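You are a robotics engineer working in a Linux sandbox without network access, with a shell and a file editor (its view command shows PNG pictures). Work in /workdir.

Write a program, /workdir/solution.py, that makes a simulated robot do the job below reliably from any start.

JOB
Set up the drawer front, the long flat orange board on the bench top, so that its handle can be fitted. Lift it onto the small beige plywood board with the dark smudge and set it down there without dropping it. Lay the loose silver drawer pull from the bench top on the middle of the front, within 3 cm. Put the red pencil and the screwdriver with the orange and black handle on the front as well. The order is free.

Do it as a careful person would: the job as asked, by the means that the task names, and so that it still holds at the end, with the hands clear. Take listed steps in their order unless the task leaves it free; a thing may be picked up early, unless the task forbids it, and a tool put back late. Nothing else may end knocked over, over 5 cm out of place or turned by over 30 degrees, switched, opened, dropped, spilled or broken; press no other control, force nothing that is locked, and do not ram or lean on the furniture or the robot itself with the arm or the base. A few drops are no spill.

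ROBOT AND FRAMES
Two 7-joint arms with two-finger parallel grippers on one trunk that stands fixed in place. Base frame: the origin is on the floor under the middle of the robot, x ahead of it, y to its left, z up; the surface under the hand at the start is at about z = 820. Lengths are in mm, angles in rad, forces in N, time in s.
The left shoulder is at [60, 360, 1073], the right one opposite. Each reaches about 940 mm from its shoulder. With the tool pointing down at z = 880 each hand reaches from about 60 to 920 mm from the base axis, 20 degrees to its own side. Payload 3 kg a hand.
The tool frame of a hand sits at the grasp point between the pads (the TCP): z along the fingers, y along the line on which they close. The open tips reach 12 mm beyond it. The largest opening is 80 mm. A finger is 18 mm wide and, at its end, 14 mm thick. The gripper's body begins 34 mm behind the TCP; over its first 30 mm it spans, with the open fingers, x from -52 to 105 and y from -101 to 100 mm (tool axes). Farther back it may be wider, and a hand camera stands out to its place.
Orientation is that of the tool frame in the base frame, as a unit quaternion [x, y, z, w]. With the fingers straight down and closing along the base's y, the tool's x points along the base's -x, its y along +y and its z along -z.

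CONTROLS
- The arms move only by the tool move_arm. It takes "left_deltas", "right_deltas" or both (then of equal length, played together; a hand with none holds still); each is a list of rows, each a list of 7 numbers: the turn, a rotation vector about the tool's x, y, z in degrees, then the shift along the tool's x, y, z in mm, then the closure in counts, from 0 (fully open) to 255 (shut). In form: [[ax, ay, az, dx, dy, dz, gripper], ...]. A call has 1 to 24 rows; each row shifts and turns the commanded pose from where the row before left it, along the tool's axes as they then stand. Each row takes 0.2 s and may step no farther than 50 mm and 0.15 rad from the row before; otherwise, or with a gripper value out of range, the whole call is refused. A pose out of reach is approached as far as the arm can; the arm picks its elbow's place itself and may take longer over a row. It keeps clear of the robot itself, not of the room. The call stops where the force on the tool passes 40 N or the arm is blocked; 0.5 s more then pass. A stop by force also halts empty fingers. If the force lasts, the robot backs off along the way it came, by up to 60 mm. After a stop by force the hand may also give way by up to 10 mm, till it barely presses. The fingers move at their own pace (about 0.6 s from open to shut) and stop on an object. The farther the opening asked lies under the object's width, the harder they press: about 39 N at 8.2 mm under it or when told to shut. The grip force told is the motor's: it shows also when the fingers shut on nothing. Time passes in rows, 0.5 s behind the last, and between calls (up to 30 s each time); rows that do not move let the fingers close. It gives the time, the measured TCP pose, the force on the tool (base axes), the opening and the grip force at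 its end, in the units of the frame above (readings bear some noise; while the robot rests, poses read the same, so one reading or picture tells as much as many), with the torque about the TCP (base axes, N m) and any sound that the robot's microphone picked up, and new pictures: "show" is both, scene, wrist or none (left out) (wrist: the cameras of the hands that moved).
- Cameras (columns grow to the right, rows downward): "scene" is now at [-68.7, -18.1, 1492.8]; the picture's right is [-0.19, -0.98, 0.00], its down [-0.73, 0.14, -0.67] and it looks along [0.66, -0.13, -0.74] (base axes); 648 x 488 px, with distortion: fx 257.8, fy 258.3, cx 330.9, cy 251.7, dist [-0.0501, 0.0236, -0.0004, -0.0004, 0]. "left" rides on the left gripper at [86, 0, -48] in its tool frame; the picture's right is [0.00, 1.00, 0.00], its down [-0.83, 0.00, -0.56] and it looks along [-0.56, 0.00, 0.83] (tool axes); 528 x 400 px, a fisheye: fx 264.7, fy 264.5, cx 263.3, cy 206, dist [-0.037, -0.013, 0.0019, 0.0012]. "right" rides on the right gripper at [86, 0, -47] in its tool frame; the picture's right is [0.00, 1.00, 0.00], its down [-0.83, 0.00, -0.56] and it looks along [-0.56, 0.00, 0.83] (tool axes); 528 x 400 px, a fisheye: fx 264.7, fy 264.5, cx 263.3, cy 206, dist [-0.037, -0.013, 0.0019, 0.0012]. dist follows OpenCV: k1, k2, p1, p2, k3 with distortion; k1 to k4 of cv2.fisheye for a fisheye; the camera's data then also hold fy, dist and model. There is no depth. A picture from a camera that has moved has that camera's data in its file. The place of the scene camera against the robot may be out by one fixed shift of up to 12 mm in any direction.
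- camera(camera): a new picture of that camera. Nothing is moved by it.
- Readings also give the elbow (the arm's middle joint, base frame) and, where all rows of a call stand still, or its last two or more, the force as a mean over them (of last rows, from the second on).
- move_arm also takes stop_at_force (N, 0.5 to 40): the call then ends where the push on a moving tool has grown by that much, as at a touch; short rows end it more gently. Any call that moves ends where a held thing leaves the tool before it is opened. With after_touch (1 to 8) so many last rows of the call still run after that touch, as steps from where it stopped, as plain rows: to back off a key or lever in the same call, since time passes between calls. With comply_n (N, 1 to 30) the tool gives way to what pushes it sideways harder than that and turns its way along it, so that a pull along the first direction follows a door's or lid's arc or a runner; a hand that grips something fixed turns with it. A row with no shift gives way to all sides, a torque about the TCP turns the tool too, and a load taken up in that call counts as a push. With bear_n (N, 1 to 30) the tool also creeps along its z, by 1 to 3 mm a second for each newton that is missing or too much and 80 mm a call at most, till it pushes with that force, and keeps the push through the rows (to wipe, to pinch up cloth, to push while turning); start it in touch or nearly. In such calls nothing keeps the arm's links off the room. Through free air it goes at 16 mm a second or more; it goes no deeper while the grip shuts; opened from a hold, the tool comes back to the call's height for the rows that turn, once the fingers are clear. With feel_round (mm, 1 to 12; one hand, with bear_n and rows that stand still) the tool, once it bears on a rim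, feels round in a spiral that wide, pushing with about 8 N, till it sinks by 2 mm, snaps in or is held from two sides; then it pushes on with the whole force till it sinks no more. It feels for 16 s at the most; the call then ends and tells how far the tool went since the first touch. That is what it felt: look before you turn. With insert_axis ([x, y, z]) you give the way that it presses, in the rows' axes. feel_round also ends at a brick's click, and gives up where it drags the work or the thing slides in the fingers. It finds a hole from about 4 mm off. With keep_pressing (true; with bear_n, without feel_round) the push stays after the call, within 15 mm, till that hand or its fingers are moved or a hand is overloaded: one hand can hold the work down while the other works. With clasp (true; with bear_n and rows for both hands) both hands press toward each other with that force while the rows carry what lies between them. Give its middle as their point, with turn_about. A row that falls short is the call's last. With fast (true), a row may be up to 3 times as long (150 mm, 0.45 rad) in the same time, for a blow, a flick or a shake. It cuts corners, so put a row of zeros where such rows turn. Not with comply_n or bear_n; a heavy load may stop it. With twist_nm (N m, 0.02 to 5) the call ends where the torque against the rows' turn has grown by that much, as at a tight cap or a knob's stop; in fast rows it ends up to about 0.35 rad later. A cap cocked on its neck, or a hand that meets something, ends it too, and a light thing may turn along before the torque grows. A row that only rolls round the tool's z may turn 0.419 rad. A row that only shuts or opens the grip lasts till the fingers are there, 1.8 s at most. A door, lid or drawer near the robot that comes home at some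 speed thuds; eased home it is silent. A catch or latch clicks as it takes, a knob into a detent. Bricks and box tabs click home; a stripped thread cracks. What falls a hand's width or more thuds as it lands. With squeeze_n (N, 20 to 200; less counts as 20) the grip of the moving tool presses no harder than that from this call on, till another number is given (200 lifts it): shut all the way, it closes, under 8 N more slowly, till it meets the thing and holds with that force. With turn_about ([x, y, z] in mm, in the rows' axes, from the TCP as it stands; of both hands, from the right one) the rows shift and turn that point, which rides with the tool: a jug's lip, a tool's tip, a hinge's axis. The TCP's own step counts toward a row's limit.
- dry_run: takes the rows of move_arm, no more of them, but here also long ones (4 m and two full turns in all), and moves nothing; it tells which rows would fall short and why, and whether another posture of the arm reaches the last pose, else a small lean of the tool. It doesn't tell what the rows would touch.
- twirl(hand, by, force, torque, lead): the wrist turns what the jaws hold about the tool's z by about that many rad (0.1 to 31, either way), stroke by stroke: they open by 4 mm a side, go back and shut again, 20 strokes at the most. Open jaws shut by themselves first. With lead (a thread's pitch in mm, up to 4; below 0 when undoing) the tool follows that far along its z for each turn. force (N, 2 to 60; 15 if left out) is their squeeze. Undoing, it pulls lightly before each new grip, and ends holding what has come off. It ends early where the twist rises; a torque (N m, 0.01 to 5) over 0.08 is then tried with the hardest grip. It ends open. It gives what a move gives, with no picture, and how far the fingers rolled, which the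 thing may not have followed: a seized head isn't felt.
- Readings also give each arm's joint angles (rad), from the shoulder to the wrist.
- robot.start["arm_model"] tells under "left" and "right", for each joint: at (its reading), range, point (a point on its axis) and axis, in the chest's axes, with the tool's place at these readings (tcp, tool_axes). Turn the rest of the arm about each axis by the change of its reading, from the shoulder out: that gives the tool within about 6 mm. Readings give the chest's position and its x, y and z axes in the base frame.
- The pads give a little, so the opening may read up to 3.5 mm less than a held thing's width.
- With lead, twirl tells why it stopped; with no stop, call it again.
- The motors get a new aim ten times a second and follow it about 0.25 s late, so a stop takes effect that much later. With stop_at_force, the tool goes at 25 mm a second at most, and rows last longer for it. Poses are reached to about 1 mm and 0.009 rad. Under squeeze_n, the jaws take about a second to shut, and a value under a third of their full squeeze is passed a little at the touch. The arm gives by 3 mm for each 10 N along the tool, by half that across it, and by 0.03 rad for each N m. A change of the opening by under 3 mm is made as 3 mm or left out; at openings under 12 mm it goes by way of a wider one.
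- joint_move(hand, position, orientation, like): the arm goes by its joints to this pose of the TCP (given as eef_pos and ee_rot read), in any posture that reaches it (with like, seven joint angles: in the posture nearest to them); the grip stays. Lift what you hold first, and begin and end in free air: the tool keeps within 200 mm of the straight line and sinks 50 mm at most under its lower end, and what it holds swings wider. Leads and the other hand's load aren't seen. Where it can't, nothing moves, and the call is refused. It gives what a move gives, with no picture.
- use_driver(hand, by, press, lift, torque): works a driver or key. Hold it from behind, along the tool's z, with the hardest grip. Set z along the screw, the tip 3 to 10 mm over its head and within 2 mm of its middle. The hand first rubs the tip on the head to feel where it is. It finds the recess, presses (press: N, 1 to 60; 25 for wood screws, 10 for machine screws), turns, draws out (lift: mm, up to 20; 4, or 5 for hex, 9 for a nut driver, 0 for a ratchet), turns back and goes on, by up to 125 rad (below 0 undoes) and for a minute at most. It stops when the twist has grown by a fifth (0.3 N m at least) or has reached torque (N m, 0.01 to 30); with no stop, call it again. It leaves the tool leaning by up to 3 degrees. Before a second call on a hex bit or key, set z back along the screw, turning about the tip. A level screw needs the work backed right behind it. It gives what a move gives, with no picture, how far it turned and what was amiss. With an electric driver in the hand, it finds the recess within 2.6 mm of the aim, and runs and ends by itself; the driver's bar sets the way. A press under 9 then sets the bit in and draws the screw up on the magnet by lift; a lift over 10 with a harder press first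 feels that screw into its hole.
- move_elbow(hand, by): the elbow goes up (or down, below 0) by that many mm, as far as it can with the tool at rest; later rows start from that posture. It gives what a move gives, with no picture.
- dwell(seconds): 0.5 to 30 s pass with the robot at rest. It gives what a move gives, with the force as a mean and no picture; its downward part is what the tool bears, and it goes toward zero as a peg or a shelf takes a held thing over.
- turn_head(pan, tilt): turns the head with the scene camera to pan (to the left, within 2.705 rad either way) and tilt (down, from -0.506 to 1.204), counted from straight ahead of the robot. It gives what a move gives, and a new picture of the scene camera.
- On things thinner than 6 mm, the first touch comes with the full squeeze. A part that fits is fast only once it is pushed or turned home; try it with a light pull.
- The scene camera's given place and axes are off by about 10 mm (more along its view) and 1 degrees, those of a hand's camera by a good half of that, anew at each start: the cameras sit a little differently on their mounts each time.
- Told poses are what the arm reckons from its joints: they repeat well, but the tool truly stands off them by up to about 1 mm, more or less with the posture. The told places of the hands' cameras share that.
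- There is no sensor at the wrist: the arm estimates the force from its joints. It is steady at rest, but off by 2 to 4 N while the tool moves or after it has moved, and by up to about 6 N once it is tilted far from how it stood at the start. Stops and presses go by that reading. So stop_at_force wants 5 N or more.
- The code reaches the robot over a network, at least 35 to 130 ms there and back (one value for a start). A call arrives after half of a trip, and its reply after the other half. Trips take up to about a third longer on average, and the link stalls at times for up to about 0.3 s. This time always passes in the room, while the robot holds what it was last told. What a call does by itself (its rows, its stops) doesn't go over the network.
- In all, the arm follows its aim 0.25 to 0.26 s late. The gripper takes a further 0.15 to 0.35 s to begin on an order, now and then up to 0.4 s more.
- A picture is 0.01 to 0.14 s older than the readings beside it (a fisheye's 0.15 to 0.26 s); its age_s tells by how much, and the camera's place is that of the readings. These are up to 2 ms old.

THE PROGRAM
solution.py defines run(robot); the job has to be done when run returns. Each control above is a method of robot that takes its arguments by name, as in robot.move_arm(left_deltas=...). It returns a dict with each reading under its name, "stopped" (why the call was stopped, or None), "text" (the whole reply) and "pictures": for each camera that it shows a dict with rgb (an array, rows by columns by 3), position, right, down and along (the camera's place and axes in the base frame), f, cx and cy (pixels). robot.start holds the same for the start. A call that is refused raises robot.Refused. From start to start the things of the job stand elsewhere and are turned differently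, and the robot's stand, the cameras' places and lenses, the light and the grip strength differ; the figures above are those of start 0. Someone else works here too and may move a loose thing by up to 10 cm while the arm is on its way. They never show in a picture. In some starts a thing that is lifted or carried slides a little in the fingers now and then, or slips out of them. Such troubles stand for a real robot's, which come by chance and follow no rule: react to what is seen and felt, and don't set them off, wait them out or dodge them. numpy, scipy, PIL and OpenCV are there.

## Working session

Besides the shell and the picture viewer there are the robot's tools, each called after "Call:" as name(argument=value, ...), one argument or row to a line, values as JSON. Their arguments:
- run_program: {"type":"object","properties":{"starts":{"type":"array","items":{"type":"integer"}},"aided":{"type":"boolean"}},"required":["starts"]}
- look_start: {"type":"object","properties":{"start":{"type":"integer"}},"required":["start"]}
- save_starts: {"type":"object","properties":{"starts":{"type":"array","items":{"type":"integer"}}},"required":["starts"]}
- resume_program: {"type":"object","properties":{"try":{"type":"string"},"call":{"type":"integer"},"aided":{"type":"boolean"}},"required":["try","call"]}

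Start 0 reads:
time_s: 0.0
left_eef_pos: [501.9, 240.2, 1127.2]
left_ee_rot: [0.001, 1.0, 0.0, 0.0]
left_wrist_force: [0.0, 0.0, 0.0]
left_torque: [0.0, 0.0, 0.0]
left_gripper_width: 80.0
left_gripper_force: 0.1
left_joint angles: [0.101, -0.312, 0.148, 2.257, 0.049, 1.196, 0.223]
left_elbow: [39.0, 350.0, 1399.0]
right_eef_pos: [593.7, -166.9, 1055.3]
right_ee_rot: [0.0, 1.0, 0.0, 0.0]
right_wrist_force: [0.0, 0.0, 0.0]
right_torque: [0.0, 0.0, 0.0]
right_gripper_width: 80.0
right_gripper_force: 0.1
right_joint angles: [0.26, 0.073, 0.087, 2.019, -0.007, 1.049, 0.353]
right_elbow: [160.0, -325.9, 1382.2]
chest position: [0.1, -0.0, 1073.0]
chest axes: [[1.0, -0.0002, 0.0], [0.0002, 1.0, 0.0], [0.0, 0.0, 1.0]]
head pan, tilt: [-0.188, 0.838]
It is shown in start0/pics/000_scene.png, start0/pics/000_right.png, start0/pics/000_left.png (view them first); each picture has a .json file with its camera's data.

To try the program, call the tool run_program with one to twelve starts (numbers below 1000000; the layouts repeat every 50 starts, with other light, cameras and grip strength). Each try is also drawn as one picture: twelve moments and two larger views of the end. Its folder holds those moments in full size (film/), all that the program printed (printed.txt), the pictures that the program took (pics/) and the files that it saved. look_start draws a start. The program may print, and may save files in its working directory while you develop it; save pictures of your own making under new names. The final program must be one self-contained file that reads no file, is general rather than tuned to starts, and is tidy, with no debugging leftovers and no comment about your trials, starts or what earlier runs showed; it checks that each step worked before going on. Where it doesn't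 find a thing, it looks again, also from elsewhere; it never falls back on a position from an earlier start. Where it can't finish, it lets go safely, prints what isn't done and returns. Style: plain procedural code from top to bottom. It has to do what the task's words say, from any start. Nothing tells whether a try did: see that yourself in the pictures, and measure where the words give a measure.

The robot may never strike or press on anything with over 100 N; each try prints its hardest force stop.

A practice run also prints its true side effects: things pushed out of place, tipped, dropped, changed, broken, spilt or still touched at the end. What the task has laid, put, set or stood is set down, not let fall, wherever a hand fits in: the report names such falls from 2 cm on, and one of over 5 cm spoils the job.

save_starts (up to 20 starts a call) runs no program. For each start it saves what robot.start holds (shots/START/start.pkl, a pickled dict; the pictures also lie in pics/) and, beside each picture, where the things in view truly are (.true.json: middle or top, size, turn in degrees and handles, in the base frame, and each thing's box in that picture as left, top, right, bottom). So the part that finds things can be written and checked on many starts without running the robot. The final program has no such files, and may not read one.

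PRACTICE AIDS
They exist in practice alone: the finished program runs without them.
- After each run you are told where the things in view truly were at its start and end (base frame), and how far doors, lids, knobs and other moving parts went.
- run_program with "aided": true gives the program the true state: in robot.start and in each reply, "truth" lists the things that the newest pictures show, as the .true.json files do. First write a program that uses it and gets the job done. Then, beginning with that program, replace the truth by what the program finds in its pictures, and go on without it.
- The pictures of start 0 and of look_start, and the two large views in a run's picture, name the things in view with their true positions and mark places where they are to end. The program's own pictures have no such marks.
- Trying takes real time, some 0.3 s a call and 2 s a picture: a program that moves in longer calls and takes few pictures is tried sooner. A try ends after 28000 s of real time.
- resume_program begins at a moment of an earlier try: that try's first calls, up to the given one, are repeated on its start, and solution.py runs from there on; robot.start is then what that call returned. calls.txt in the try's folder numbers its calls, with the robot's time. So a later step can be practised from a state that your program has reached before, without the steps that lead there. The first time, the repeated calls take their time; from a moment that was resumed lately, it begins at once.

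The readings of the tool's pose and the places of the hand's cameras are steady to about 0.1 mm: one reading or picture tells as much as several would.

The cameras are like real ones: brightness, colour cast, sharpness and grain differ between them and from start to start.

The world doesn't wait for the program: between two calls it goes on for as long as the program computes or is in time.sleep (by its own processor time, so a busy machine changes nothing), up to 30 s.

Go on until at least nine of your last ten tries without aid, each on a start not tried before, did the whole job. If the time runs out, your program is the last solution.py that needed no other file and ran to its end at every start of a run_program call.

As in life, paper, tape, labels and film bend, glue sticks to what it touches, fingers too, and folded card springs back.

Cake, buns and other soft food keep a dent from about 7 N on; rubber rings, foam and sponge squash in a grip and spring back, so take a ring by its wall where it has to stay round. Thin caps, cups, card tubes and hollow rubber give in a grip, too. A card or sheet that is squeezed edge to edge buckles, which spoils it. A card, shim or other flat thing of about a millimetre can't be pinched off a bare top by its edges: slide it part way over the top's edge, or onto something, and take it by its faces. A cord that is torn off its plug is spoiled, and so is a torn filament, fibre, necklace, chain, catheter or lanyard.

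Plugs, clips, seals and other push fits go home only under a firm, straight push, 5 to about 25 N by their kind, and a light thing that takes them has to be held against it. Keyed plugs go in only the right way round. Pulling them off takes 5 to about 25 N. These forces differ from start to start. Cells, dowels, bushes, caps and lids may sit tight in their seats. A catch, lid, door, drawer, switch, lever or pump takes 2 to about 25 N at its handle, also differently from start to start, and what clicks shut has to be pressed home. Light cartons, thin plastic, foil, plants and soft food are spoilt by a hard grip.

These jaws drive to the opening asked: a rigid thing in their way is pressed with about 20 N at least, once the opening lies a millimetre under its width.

```bash
cd /workdir; ls -laR . | head -50; cat start0/pics/*.json; nproc; free -g; python3 -c "import cv2, scipy, numpy; print(cv2.__version__, scipy.__version__, numpy.__version__)"; pip list 2>/dev/null
```

```text
.:
total 16
drwxr-xr-x  4 agent agent 4096 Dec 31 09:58 .
drwxr-xr-x 22 root  root  4096 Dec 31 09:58 ..
drwxr-xr-x  2 agent agent 4096 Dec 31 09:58 pics
drwxr-xr-x  3 agent agent 4096 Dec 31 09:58 start0

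./pics:
total 8
drwxr-xr-x 2 agent agent 4096 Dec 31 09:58 .
drwxr-xr-x 4 agent agent 4096 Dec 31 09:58 ..

./start0:
total 12
drwxr-xr-x 3 agent agent 4096 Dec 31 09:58 .
drwxr-xr-x 4 agent agent 4096 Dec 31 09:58 ..
drwxr-xr-x 2 agent agent 4096 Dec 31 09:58 pics

./start0/pics:
total 1020
drwxr-xr-x 2 agent agent   4096 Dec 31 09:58 .
drwxr-xr-x 3 agent agent   4096 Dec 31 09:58 ..
-rw-r--r-- 1 agent agent    270 Jan  1  1970 000_left.json
-rw-r--r-- 1 agent agent 250915 Jan  1  1970 000_left.png
-rw-r--r-- 1 agent agent    268 Jan  1  1970 000_right.json
-rw-r--r-- 1 agent agent 275536 Jan  1  1970 000_right.png
-rw-r--r-- 1 agent agent    277 Jan  1  1970 000_scene.json
-rw-r--r-- 1 agent agent 489057 Jan  1  1970 000_scene.png
{"position": [415.9, 241.2, 1174.9], "right": [0.0023, 1.0, -0.0005], "down": [0.8274, -0.0017, 0.5616], "along": [0.5616, -0.0018, -0.8274], "f": 264.7, "cx": 263.3, "cy": 206.0, "fy": 264.5, "dist": [-0.037, -0.013, 0.0019, 0.0012], "model": "fisheye", "age_s": 0.209}{"position": [508.2, -167.0, 1102.3], "right": [0.0013, 1.0, -0.001], "down": [0.827, -0.0005, 0.5622], "along": [0.5622, -0.0016, -0.827], "f": 264.7, "cx": 263.3, "cy": 206.0, "fy": 264.5, "dist": [-0.037, -0.013, 0.0019, 0.0012], "model": "fisheye", "age_s": 0.216}{"position": [-68.7, -18.1, 1492.8], "right": [-0.1872, -0.9823, 0.0], "down": [-0.7296, 0.1391, -0.6696], "along": [0.6578, -0.1254, -0.7427], "f": 257.8, "cx": 330.9, "cy": 251.7, "fy": 258.3, "dist": [-0.0501, 0.0236, -0.0004, -0.0004, 0], "model": "radial", "age_s": 0.111}2
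               total        used        free      shared  buff/cache   available
Mem:               3           0           3           0           0           3
Swap:              0           0           0
4.12.0 1.16.1 2.3.5
```

View /workdir/start0/pics/000_scene.png

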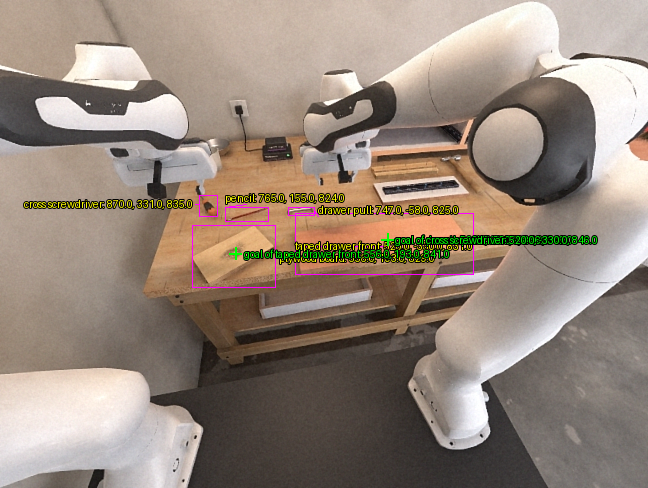

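View /workdir/start0/pics/000_right.png

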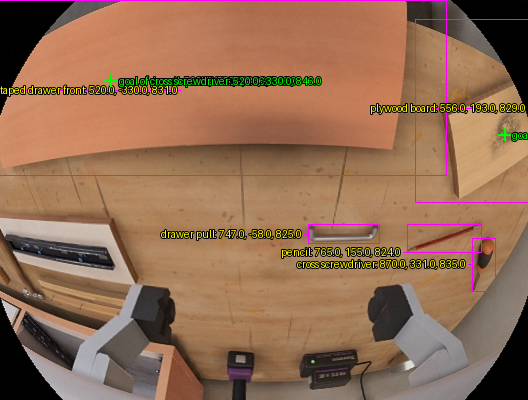

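View /workdir/start0/pics/000_left.png

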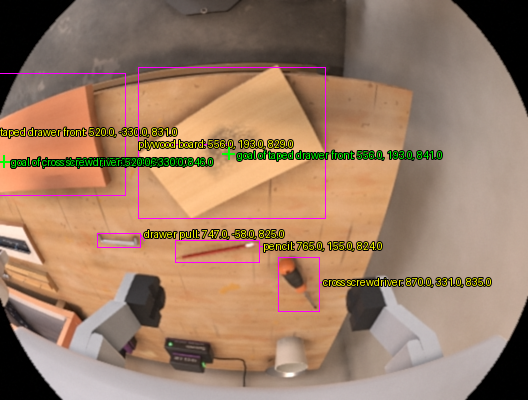

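Call:
save_starts(
  starts=[0,1,2,3,4,5,6,7,8,9,10,11,12,13,14,15,16,17,18,19],
)

```text
shots/0: start.pkl, pics/000_scene.true.json, pics/000_right.true.json, pics/000_left.true.json
shots/1: start.pkl, pics/000_scene.true.json, pics/000_right.true.json, pics/000_left.true.json
shots/2: start.pkl, pics/000_scene.true.json, pics/000_right.true.json, pics/000_left.true.json
shots/3: start.pkl, pics/000_scene.true.json, pics/000_right.true.json, pics/000_left.true.json
shots/4: start.pkl, pics/000_scene.true.json, pics/000_right.true.json, pics/000_left.true.json
shots/5: start.pkl, pics/000_scene.true.json, pics/000_right.true.json, pics/000_left.true.json
shots/6: start.pkl, pics/000_scene.true.json, pics/000_right.true.json, pics/000_left.true.json
shots/7: start.pkl, pics/000_scene.true.json, pics/000_right.true.json, pics/000_left.true.json
shots/8: start.pkl, pics/000_scene.true.json, pics/000_right.true.json, pics/000_left.true.json
shots/9: start.pkl, pics/000_scene.true.json, pics/000_right.true.json, pics/000_left.true.json
shots/10: start.pkl, pics/000_scene.true.json, pics/000_right.true.json, pics/000_left.true.json
shots/11: start.pkl, pics/000_scene.true.json, pics/000_right.true.json, pics/000_left.true.json
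shots/12: start.pkl, pics/000_scene.true.json, pics/000_right.true.json, pics/000_left.true.json
shots/13: start.pkl, pics/000_scene.true.json, pics/000_right.true.json, pics/000_left.true.json
shots/14: start.pkl, pics/000_scene.true.json, pics/000_right.true.json, pics/000_left.true.json
shots/15: start.pkl, pics/000_scene.true.json, pics/000_right.true.json, pics/000_left.true.json
shots/16: start.pkl, pics/000_scene.true.json, pics/000_right.true.json, pics/000_left.true.json
shots/17: start.pkl, pics/000_scene.true.json, pics/000_right.true.json, pics/000_left.true.json
shots/18: start.pkl, pics/000_scene.true.json, pics/000_right.true.json, pics/000_left.true.json
shots/19: start.pkl, pics/000_scene.true.json, pics/000_right.true.json, pics/000_left.true.json
```

```bash
cd /workdir; ls shots/0 shots/0/pics; for f in shots/0/pics/*.true.json; do echo $f; cat $f; echo; done; python3 -c "
import pickle
d=pickle.load(open('shots/0/start.pkl','rb'))
for k,v in d.items():
    if k=='pictures':
        for c,p in v.items(): print(c,{a:(b if a!='rgb' else b.shape) for a,b in p.items()})
    else: print(repr(k),v)
"
```

```text
shots/0:
pics
start.pkl

shots/0/pics:
000_left.json
000_left.png
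000_left.true.json
000_right.json
000_right.png
000_right.true.json
000_scene.json
000_scene.png
000_scene.true.json
shots/0/pics/000_left.true.json
{"time_s": 0.0, "things": [{"name": "taped drawer front", "centre": [520.0, -330.0, 831.0], "size": [612.0, 178.0, 23.0], "yaw": -90.0, "tilt": 0, "foot_top_z": [820.0, 843.0], "box": [-18, 73, 125, 195]}, {"name": "plywood board", "centre": [556.0, 193.0, 829.0], "size": [240.0, 140.0, 18.0], "yaw": -60.0, "tilt": 0, "foot_top_z": [820.0, 838.0], "box": [138, 67, 325, 218]}, {"name": "drawer pull", "centre": [747.0, -58.0, 825.0], "size": [109.0, 27.0, 10.0], "yaw": -90.0, "tilt": 0, "foot_top_z": [820.0, 830.0], "box": [97, 233, 140, 247]}, {"name": "pencil", "centre": [765.0, 155.0, 824.0], "size": [172.0, 8.0, 8.0], "yaw": -74.0, "tilt": 0, "foot_top_z": [820.0, 828.0], "box": [175, 240, 259, 262]}, {"name": "cross screwdriver", "centre": [870.0, 331.0, 835.0], "size": [204.0, 34.0, 31.0], "yaw": 27.0, "tilt": 0, "foot_top_z": [820.0, 851.0], "handles": [[820.0, 305.0, 835.0]], "box": [278, 257, 319, 311]}]}
shots/0/pics/000_right.true.json
{"time_s": 0.0, "things": [{"name": "taped drawer front", "centre": [520.0, -330.0, 831.0], "size": [612.0, 178.0, 23.0], "yaw": -90.0, "tilt": 0, "foot_top_z": [820.0, 843.0], "box": [-17, 0, 446, 175]}, {"name": "plywood board", "centre": [556.0, 193.0, 829.0], "size": [240.0, 140.0, 18.0], "yaw": -60.0, "tilt": 0, "foot_top_z": [820.0, 838.0], "box": [415, 19, 545, 202]}, {"name": "drawer pull", "centre": [747.0, -58.0, 825.0], "size": [109.0, 27.0, 10.0], "yaw": -90.0, "tilt": 0, "foot_top_z": [820.0, 830.0], "box": [308, 224, 379, 243]}, {"name": "pencil", "centre": [765.0, 155.0, 824.0], "size": [172.0, 8.0, 8.0], "yaw": -74.0, "tilt": 0, "foot_top_z": [820.0, 828.0], "box": [407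, 224, 481, 252]}, {"name": "cross screwdriver", "centre": [870.0, 331.0, 835.0], "size": [204.0, 34.0, 31.0], "yaw": 27.0, "tilt": 0, "foot_top_z": [820.0, 851.0], "handles": [[820.0, 305.0, 835.0]], "box": [472, 238, 495, 291]}]}
shots/0/pics/000_scene.true.json
{"time_s": 0.0, "things": [{"name": "taped drawer front", "centre": [520.0, -330.0, 831.0], "size": [612.0, 178.0, 23.0], "yaw": -90.0, "tilt": 0, "foot_top_z": [820.0, 843.0], "box": [295, 213, 473, 274]}, {"name": "plywood board", "centre": [556.0, 193.0, 829.0], "size": [240.0, 140.0, 18.0], "yaw": -60.0, "tilt": 0, "foot_top_z": [820.0, 838.0], "box": [192, 225, 275, 287]}, {"name": "drawer pull", "centre": [747.0, -58.0, 825.0], "size": [109.0, 27.0, 10.0], "yaw": -90.0, "tilt": 0, "foot_top_z": [820.0, 830.0], "box": [288, 207, 314, 215]}, {"name": "pencil", "centre": [765.0, 155.0, 824.0], "size": [172.0, 8.0, 8.0], "yaw": -74.0, "tilt": 0, "foot_top_z": [820.0, 828.0], "box": [225, 207, 268, 221]}, {"name": "cross screwdriver", "centre": [870.0, 331.0, 835.0], "size": [204.0, 34.0, 31.0], "yaw": 27.0, "tilt": 0, "foot_top_z": [820.0, 851.0], "handles": [[820.0, 305.0, 835.0]], "box": [199, 195, 217, 216]}]}
'stopped' None
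'text' time_s: 0.0
left_eef_pos: [501.9, 240.2, 1127.2]
left_ee_rot: [0.001, 1.0, 0.0, 0.0]
left_wrist_force: [0.0, 0.0, 0.0]
left_torque: [0.0, 0.0, 0.0]
left_gripper_width: 80.0
left_gripper_force: 0.1
left_joint angles: [0.101, -0.312, 0.148, 2.257, 0.049, 1.196, 0.223]
left_elbow: [39.0, 350.0, 1399.0]
right_eef_pos: [593.7, -166.9, 1055.3]
right_ee_rot: [0.0, 1.0, 0.0, 0.0]
right_wrist_force: [0.0, 0.0, 0.0]
right_torque: [0.0, 0.0, 0.0]
right_gripper_width: 80.0
right_gripper_force: 0.1
right_joint angles: [0.26, 0.073, 0.087, 2.019, -0.007, 1.049, 0.353]
right_elbow: [160.0, -325.9, 1382.2]
chest position: [0.1, -0.0, 1073.0]
chest axes: [[1.0, -0.0002, 0.0], [0.0002, 1.0, 0.0], [0.0, 0.0, 1.0]]
head pan, tilt: [-0.188, 0.838]
'time_s' 0.0
'left_eef_pos' [501.9, 240.2, 1127.2]
'left_ee_rot' [0.001, 1.0, 0.0, 0.0]
'left_wrist_force' [0.0, 0.0, 0.0]
'left_torque' [0.0, 0.0, 0.0]
'left_gripper_width' 80.0
'left_gripper_force' 0.1
'left_joint angles' [0.101, -0.312, 0.148, 2.257, 0.049, 1.196, 0.223]
'left_elbow' [39.0, 350.0, 1399.0]
'right_eef_pos' [593.7, -166.9, 1055.3]
'right_ee_rot' [0.0, 1.0, 0.0, 0.0]
'right_wrist_force' [0.0, 0.0, 0.0]
'right_torque' [0.0, 0.0, 0.0]
'right_gripper_width' 80.0
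'right_gripper_force' 0.1
'right_joint angles' [0.26, 0.073, 0.087, 2.019, -0.007, 1.049, 0.353]
'right_elbow' [160.0, -325.9, 1382.2]
'chest position' [0.1, -0.0, 1073.0]
'chest axes' [[1.0, -0.0002, 0.0], [0.0002, 1.0, 0.0], [0.0, 0.0, 1.0]]
'head pan, tilt' [-0.188, 0.838]
scene {'position': array([ -68.7,  -18.1, 1492.8]), 'right': array([-0.1872, -0.9823,  0.    ]), 'down': array([-0.7296,  0.1391, -0.6696]), 'along': array([ 0.6578, -0.1254, -0.7427]), 'f': 257.8, 'cx': 330.9, 'cy': 251.7, 'fy': 258.3, 'dist': array([-0.0501,  0.0236, -0.0004, -0.0004,  0.    ]), 'model': 'radial', 'age_s': 0.111, 'rgb': (488, 648, 3)}
right {'position': array([ 508.2, -167. , 1102.3]), 'right': array([ 0.0013,  1.    , -0.001 ]), 'down': array([ 8.270e-01, -5.000e-04,  5.622e-01]), 'along': array([ 0.5622, -0.0016, -0.827 ]), 'f': 264.7, 'cx': 263.3, 'cy': 206.0, 'fy': 264.5, 'dist': array([-0.037 , -0.013 ,  0.0019,  0.0012]), 'model': 'fisheye', 'age_s': 0.216, 'rgb': (400, 528, 3)}
left {'position': array([ 415.9,  241.2, 1174.9]), 'right': array([ 2.3e-03,  1.0e+00, -5.0e-04]), 'down': array([ 0.8274, -0.0017,  0.5616]), 'along': array([ 0.5616, -0.0018, -0.8274]), 'f': 264.7, 'cx': 263.3, 'cy': 206.0, 'fy': 264.5, 'dist': array([-0.037 , -0.013 ,  0.0019,  0.0012]), 'model': 'fisheye', 'age_s': 0.209, 'rgb': (400, 528, 3)}
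'arm_model' {'left': {'at': [0.10088, -0.31241, 0.14783, 2.25636, 0.04852, 1.19573, 0.2227], 'range': [[-2.86234, 2.86234], [-1.72788, 1.72788], [-2.86234, 2.86234], [0.10472, 3.03687], [-2.86234, 2.86234], [-0.57596, 3.12414], [-3.64774, 2.07694]], 'point': [[60.0, 360.0, 0.0], [60.0, 360.0, 0.0], [-36.6, 369.8, 300.7], [39.4, 349.9, 325.8], [416.3, 260.0, 261.4], [416.3, 260.0, 261.4], [502.0, 240.5, 154.3]], 'axis': [[0.0, 0.0, -1.0], [0.1007, 0.9949, 0.0], [0.3058, -0.0309, -0.9516], [0.2391, 0.9699, 0.0453], [-0.9069, 0.2064, 0.3672], [0.222, 0.975, 0.0002], [0.0008, -0.0004, 1.0]], 'slides': [False, False, False, False, False, False, False], 'tcp': [501.9, 240.5, 54.3], 'tool_axes': [[-1.0, 0.0012, 0.0008], [0.0012, 1.0, 0.0004], [-0.0008, 0.0004, -1.0]]}, 'right': {'at': [0.26093, 0.07313, 0.08796, 2.01917, -0.00733, 1.04912, 0.35256], 'range': [[-2.86234, 2.86234], [-1.72788, 1.72788], [-2.86234, 2.86234], [0.10472, 3.03687], [-2.86234, 2.86234], [-0.57596, 3.12414], [-3.64774, 2.07694]], 'point': [[60.0, -360.0, 0.0], [60.0, -360.0, 0.0], [82.3, -354.0, 315.2], [159.7, -325.9, 309.1], [511.0, -197.4, 189.5], [511.0, -197.4, 189.5], [593.6, -167.0, 82.5]], 'axis': [[0.0, 0.0, 1.0], [-0.2579, 0.9662, 0.0], [0.0707, 0.0189, 0.9973], [-0.3415, 0.9399, 0.0064], [0.8139, 0.2992, -0.498], [-0.345, 0.9386, 0.0001], [0.0003, 0.0002, -1.0]], 'slides': [False, False, False, False, False, False, False], 'tcp': [593.6, -167.0, -17.5], 'tool_axes': [[-1.0, 0.0004, -0.0003], [0.0004, 1.0, 0.0002], [0.0003, 0.0002, -1.0]]}}
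```

Call:
save_starts(
  starts=[20,21,22,23,24,25,26,27,28,29],
)

```text
shots/20: start.pkl, pics/000_scene.true.json, pics/000_right.true.json, pics/000_left.true.json
shots/21: start.pkl, pics/000_scene.true.json, pics/000_right.true.json, pics/000_left.true.json
shots/22: start.pkl, pics/000_scene.true.json, pics/000_right.true.json, pics/000_left.true.json
shots/23: start.pkl, pics/000_scene.true.json, pics/000_right.true.json, pics/000_left.true.json
shots/24: start.pkl, pics/000_scene.true.json, pics/000_right.true.json, pics/000_left.true.json
shots/25: start.pkl, pics/000_scene.true.json, pics/000_right.true.json, pics/000_left.true.json
shots/26: start.pkl, pics/000_scene.true.json, pics/000_right.true.json, pics/000_left.true.json
shots/27: start.pkl, pics/000_scene.true.json, pics/000_right.true.json, pics/000_left.true.json
shots/28: start.pkl, pics/000_scene.true.json, pics/000_right.true.json, pics/000_left.true.json
shots/29: start.pkl, pics/000_scene.true.json, pics/000_right.true.json, pics/000_left.true.json
```

```bash
cd /workdir; cat > tl.py <<'E'
import json,glob,pickle,sys
def truth(s):
    T={}
    for f in sorted(glob.glob(f'shots/{s}/pics/*.true.json')):
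        for t in json.load(open(f))['things']: T[t['name']]=t
    return T
if __name__=='__main__':
  for s in range(30):
    T=truth(s)
    d=pickle.load(open(f'shots/{s}/start.pkl','rb'))
    print(s,d['left_eef_pos'],d['right_eef_pos'],d['chest position'],d['head pan, tilt'],d['left_ee_rot'])
    for n,t in T.items(): print('    ',n,t['centre'],t['size'],t['yaw'],t['tilt'],t['foot_top_z'],t.get('handles',''))
E
python3 tl.py
```

```text
0 [501.9, 240.2, 1127.2] [593.7, -166.9, 1055.3] [0.1, -0.0, 1073.0] [-0.188, 0.838] [0.001, 1.0, 0.0, 0.0]
     taped drawer front [520.0, -330.0, 831.0] [612.0, 178.0, 23.0] -90.0 0 [820.0, 843.0] 
     plywood board [556.0, 193.0, 829.0] [240.0, 140.0, 18.0] -60.0 0 [820.0, 838.0] 
     drawer pull [747.0, -58.0, 825.0] [109.0, 27.0, 10.0] -90.0 0 [820.0, 830.0] 
     pencil [765.0, 155.0, 824.0] [172.0, 8.0, 8.0] -74.0 0 [820.0, 828.0] 
     cross screwdriver [870.0, 331.0, 835.0] [204.0, 34.0, 31.0] 27.0 0 [820.0, 851.0] [[820.0, 305.0, 835.0]]
1 [545.7, 376.3, 1042.8] [663.4, -80.4, 1119.2] [-0.1, -0.0, 1072.9] [-0.173, 0.792] [0.0, 1.0, 0.0, 0.0]
     taped drawer front [520.0, -280.0, 831.0] [612.0, 178.0, 23.0] -90.0 0 [820.0, 843.0] 
     plywood board [534.0, 190.0, 829.0] [240.0, 140.0, 18.0] -110.0 0 [820.0, 838.0] 
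     drawer pull [699.0, -36.0, 825.0] [109.0, 27.0, 10.0] -90.0 0 [820.0, 830.0] 
     pencil [755.0, 303.0, 824.0] [172.0, 8.0, 8.0] 179.0 0 [820.0, 828.0] 
     cross screwdriver [823.0, 451.0, 835.0] [204.0, 34.0, 31.0] -170.0 0 [820.0, 851.0] [[879.0, 460.0, 835.0]]
2 [496.2, 350.5, 1097.6] [570.7, -173.3, 1042.6] [-0.1, -0.1, 1073.1] [-0.108, 1.021] [0.0, 1.0, 0.0, 0.0]
     taped drawer front [473.0, -362.0, 831.0] [612.0, 178.0, 23.0] -94.0 0 [820.0, 843.0] 
     plywood board [487.0, 135.0, 829.0] [240.0, 140.0, 18.0] -90.0 0 [820.0, 838.0] 
     drawer pull [599.0, 56.0, 825.0] [109.0, 27.0, 10.0] -90.0 0 [820.0, 830.0] 
     pencil [710.0, 194.0, 824.0] [172.0, 8.0, 8.0] -8.0 0 [820.0, 828.0] 
     cross screwdriver [782.0, 328.0, 835.0] [204.0, 34.0, 31.0] -134.0 0 [820.0, 851.0] [[821.0, 368.0, 835.0]]Traceback (most recent call last):
  File "/workdir/tl.py", line 12, in <module>
    for n,t in T.items(): print('    ',n,t['centre'],t['size'],t['yaw'],t['tilt'],t['foot_top_z'],t.get('handles',''))
                                                     ~^^^^^^^^
KeyError: 'size'
```

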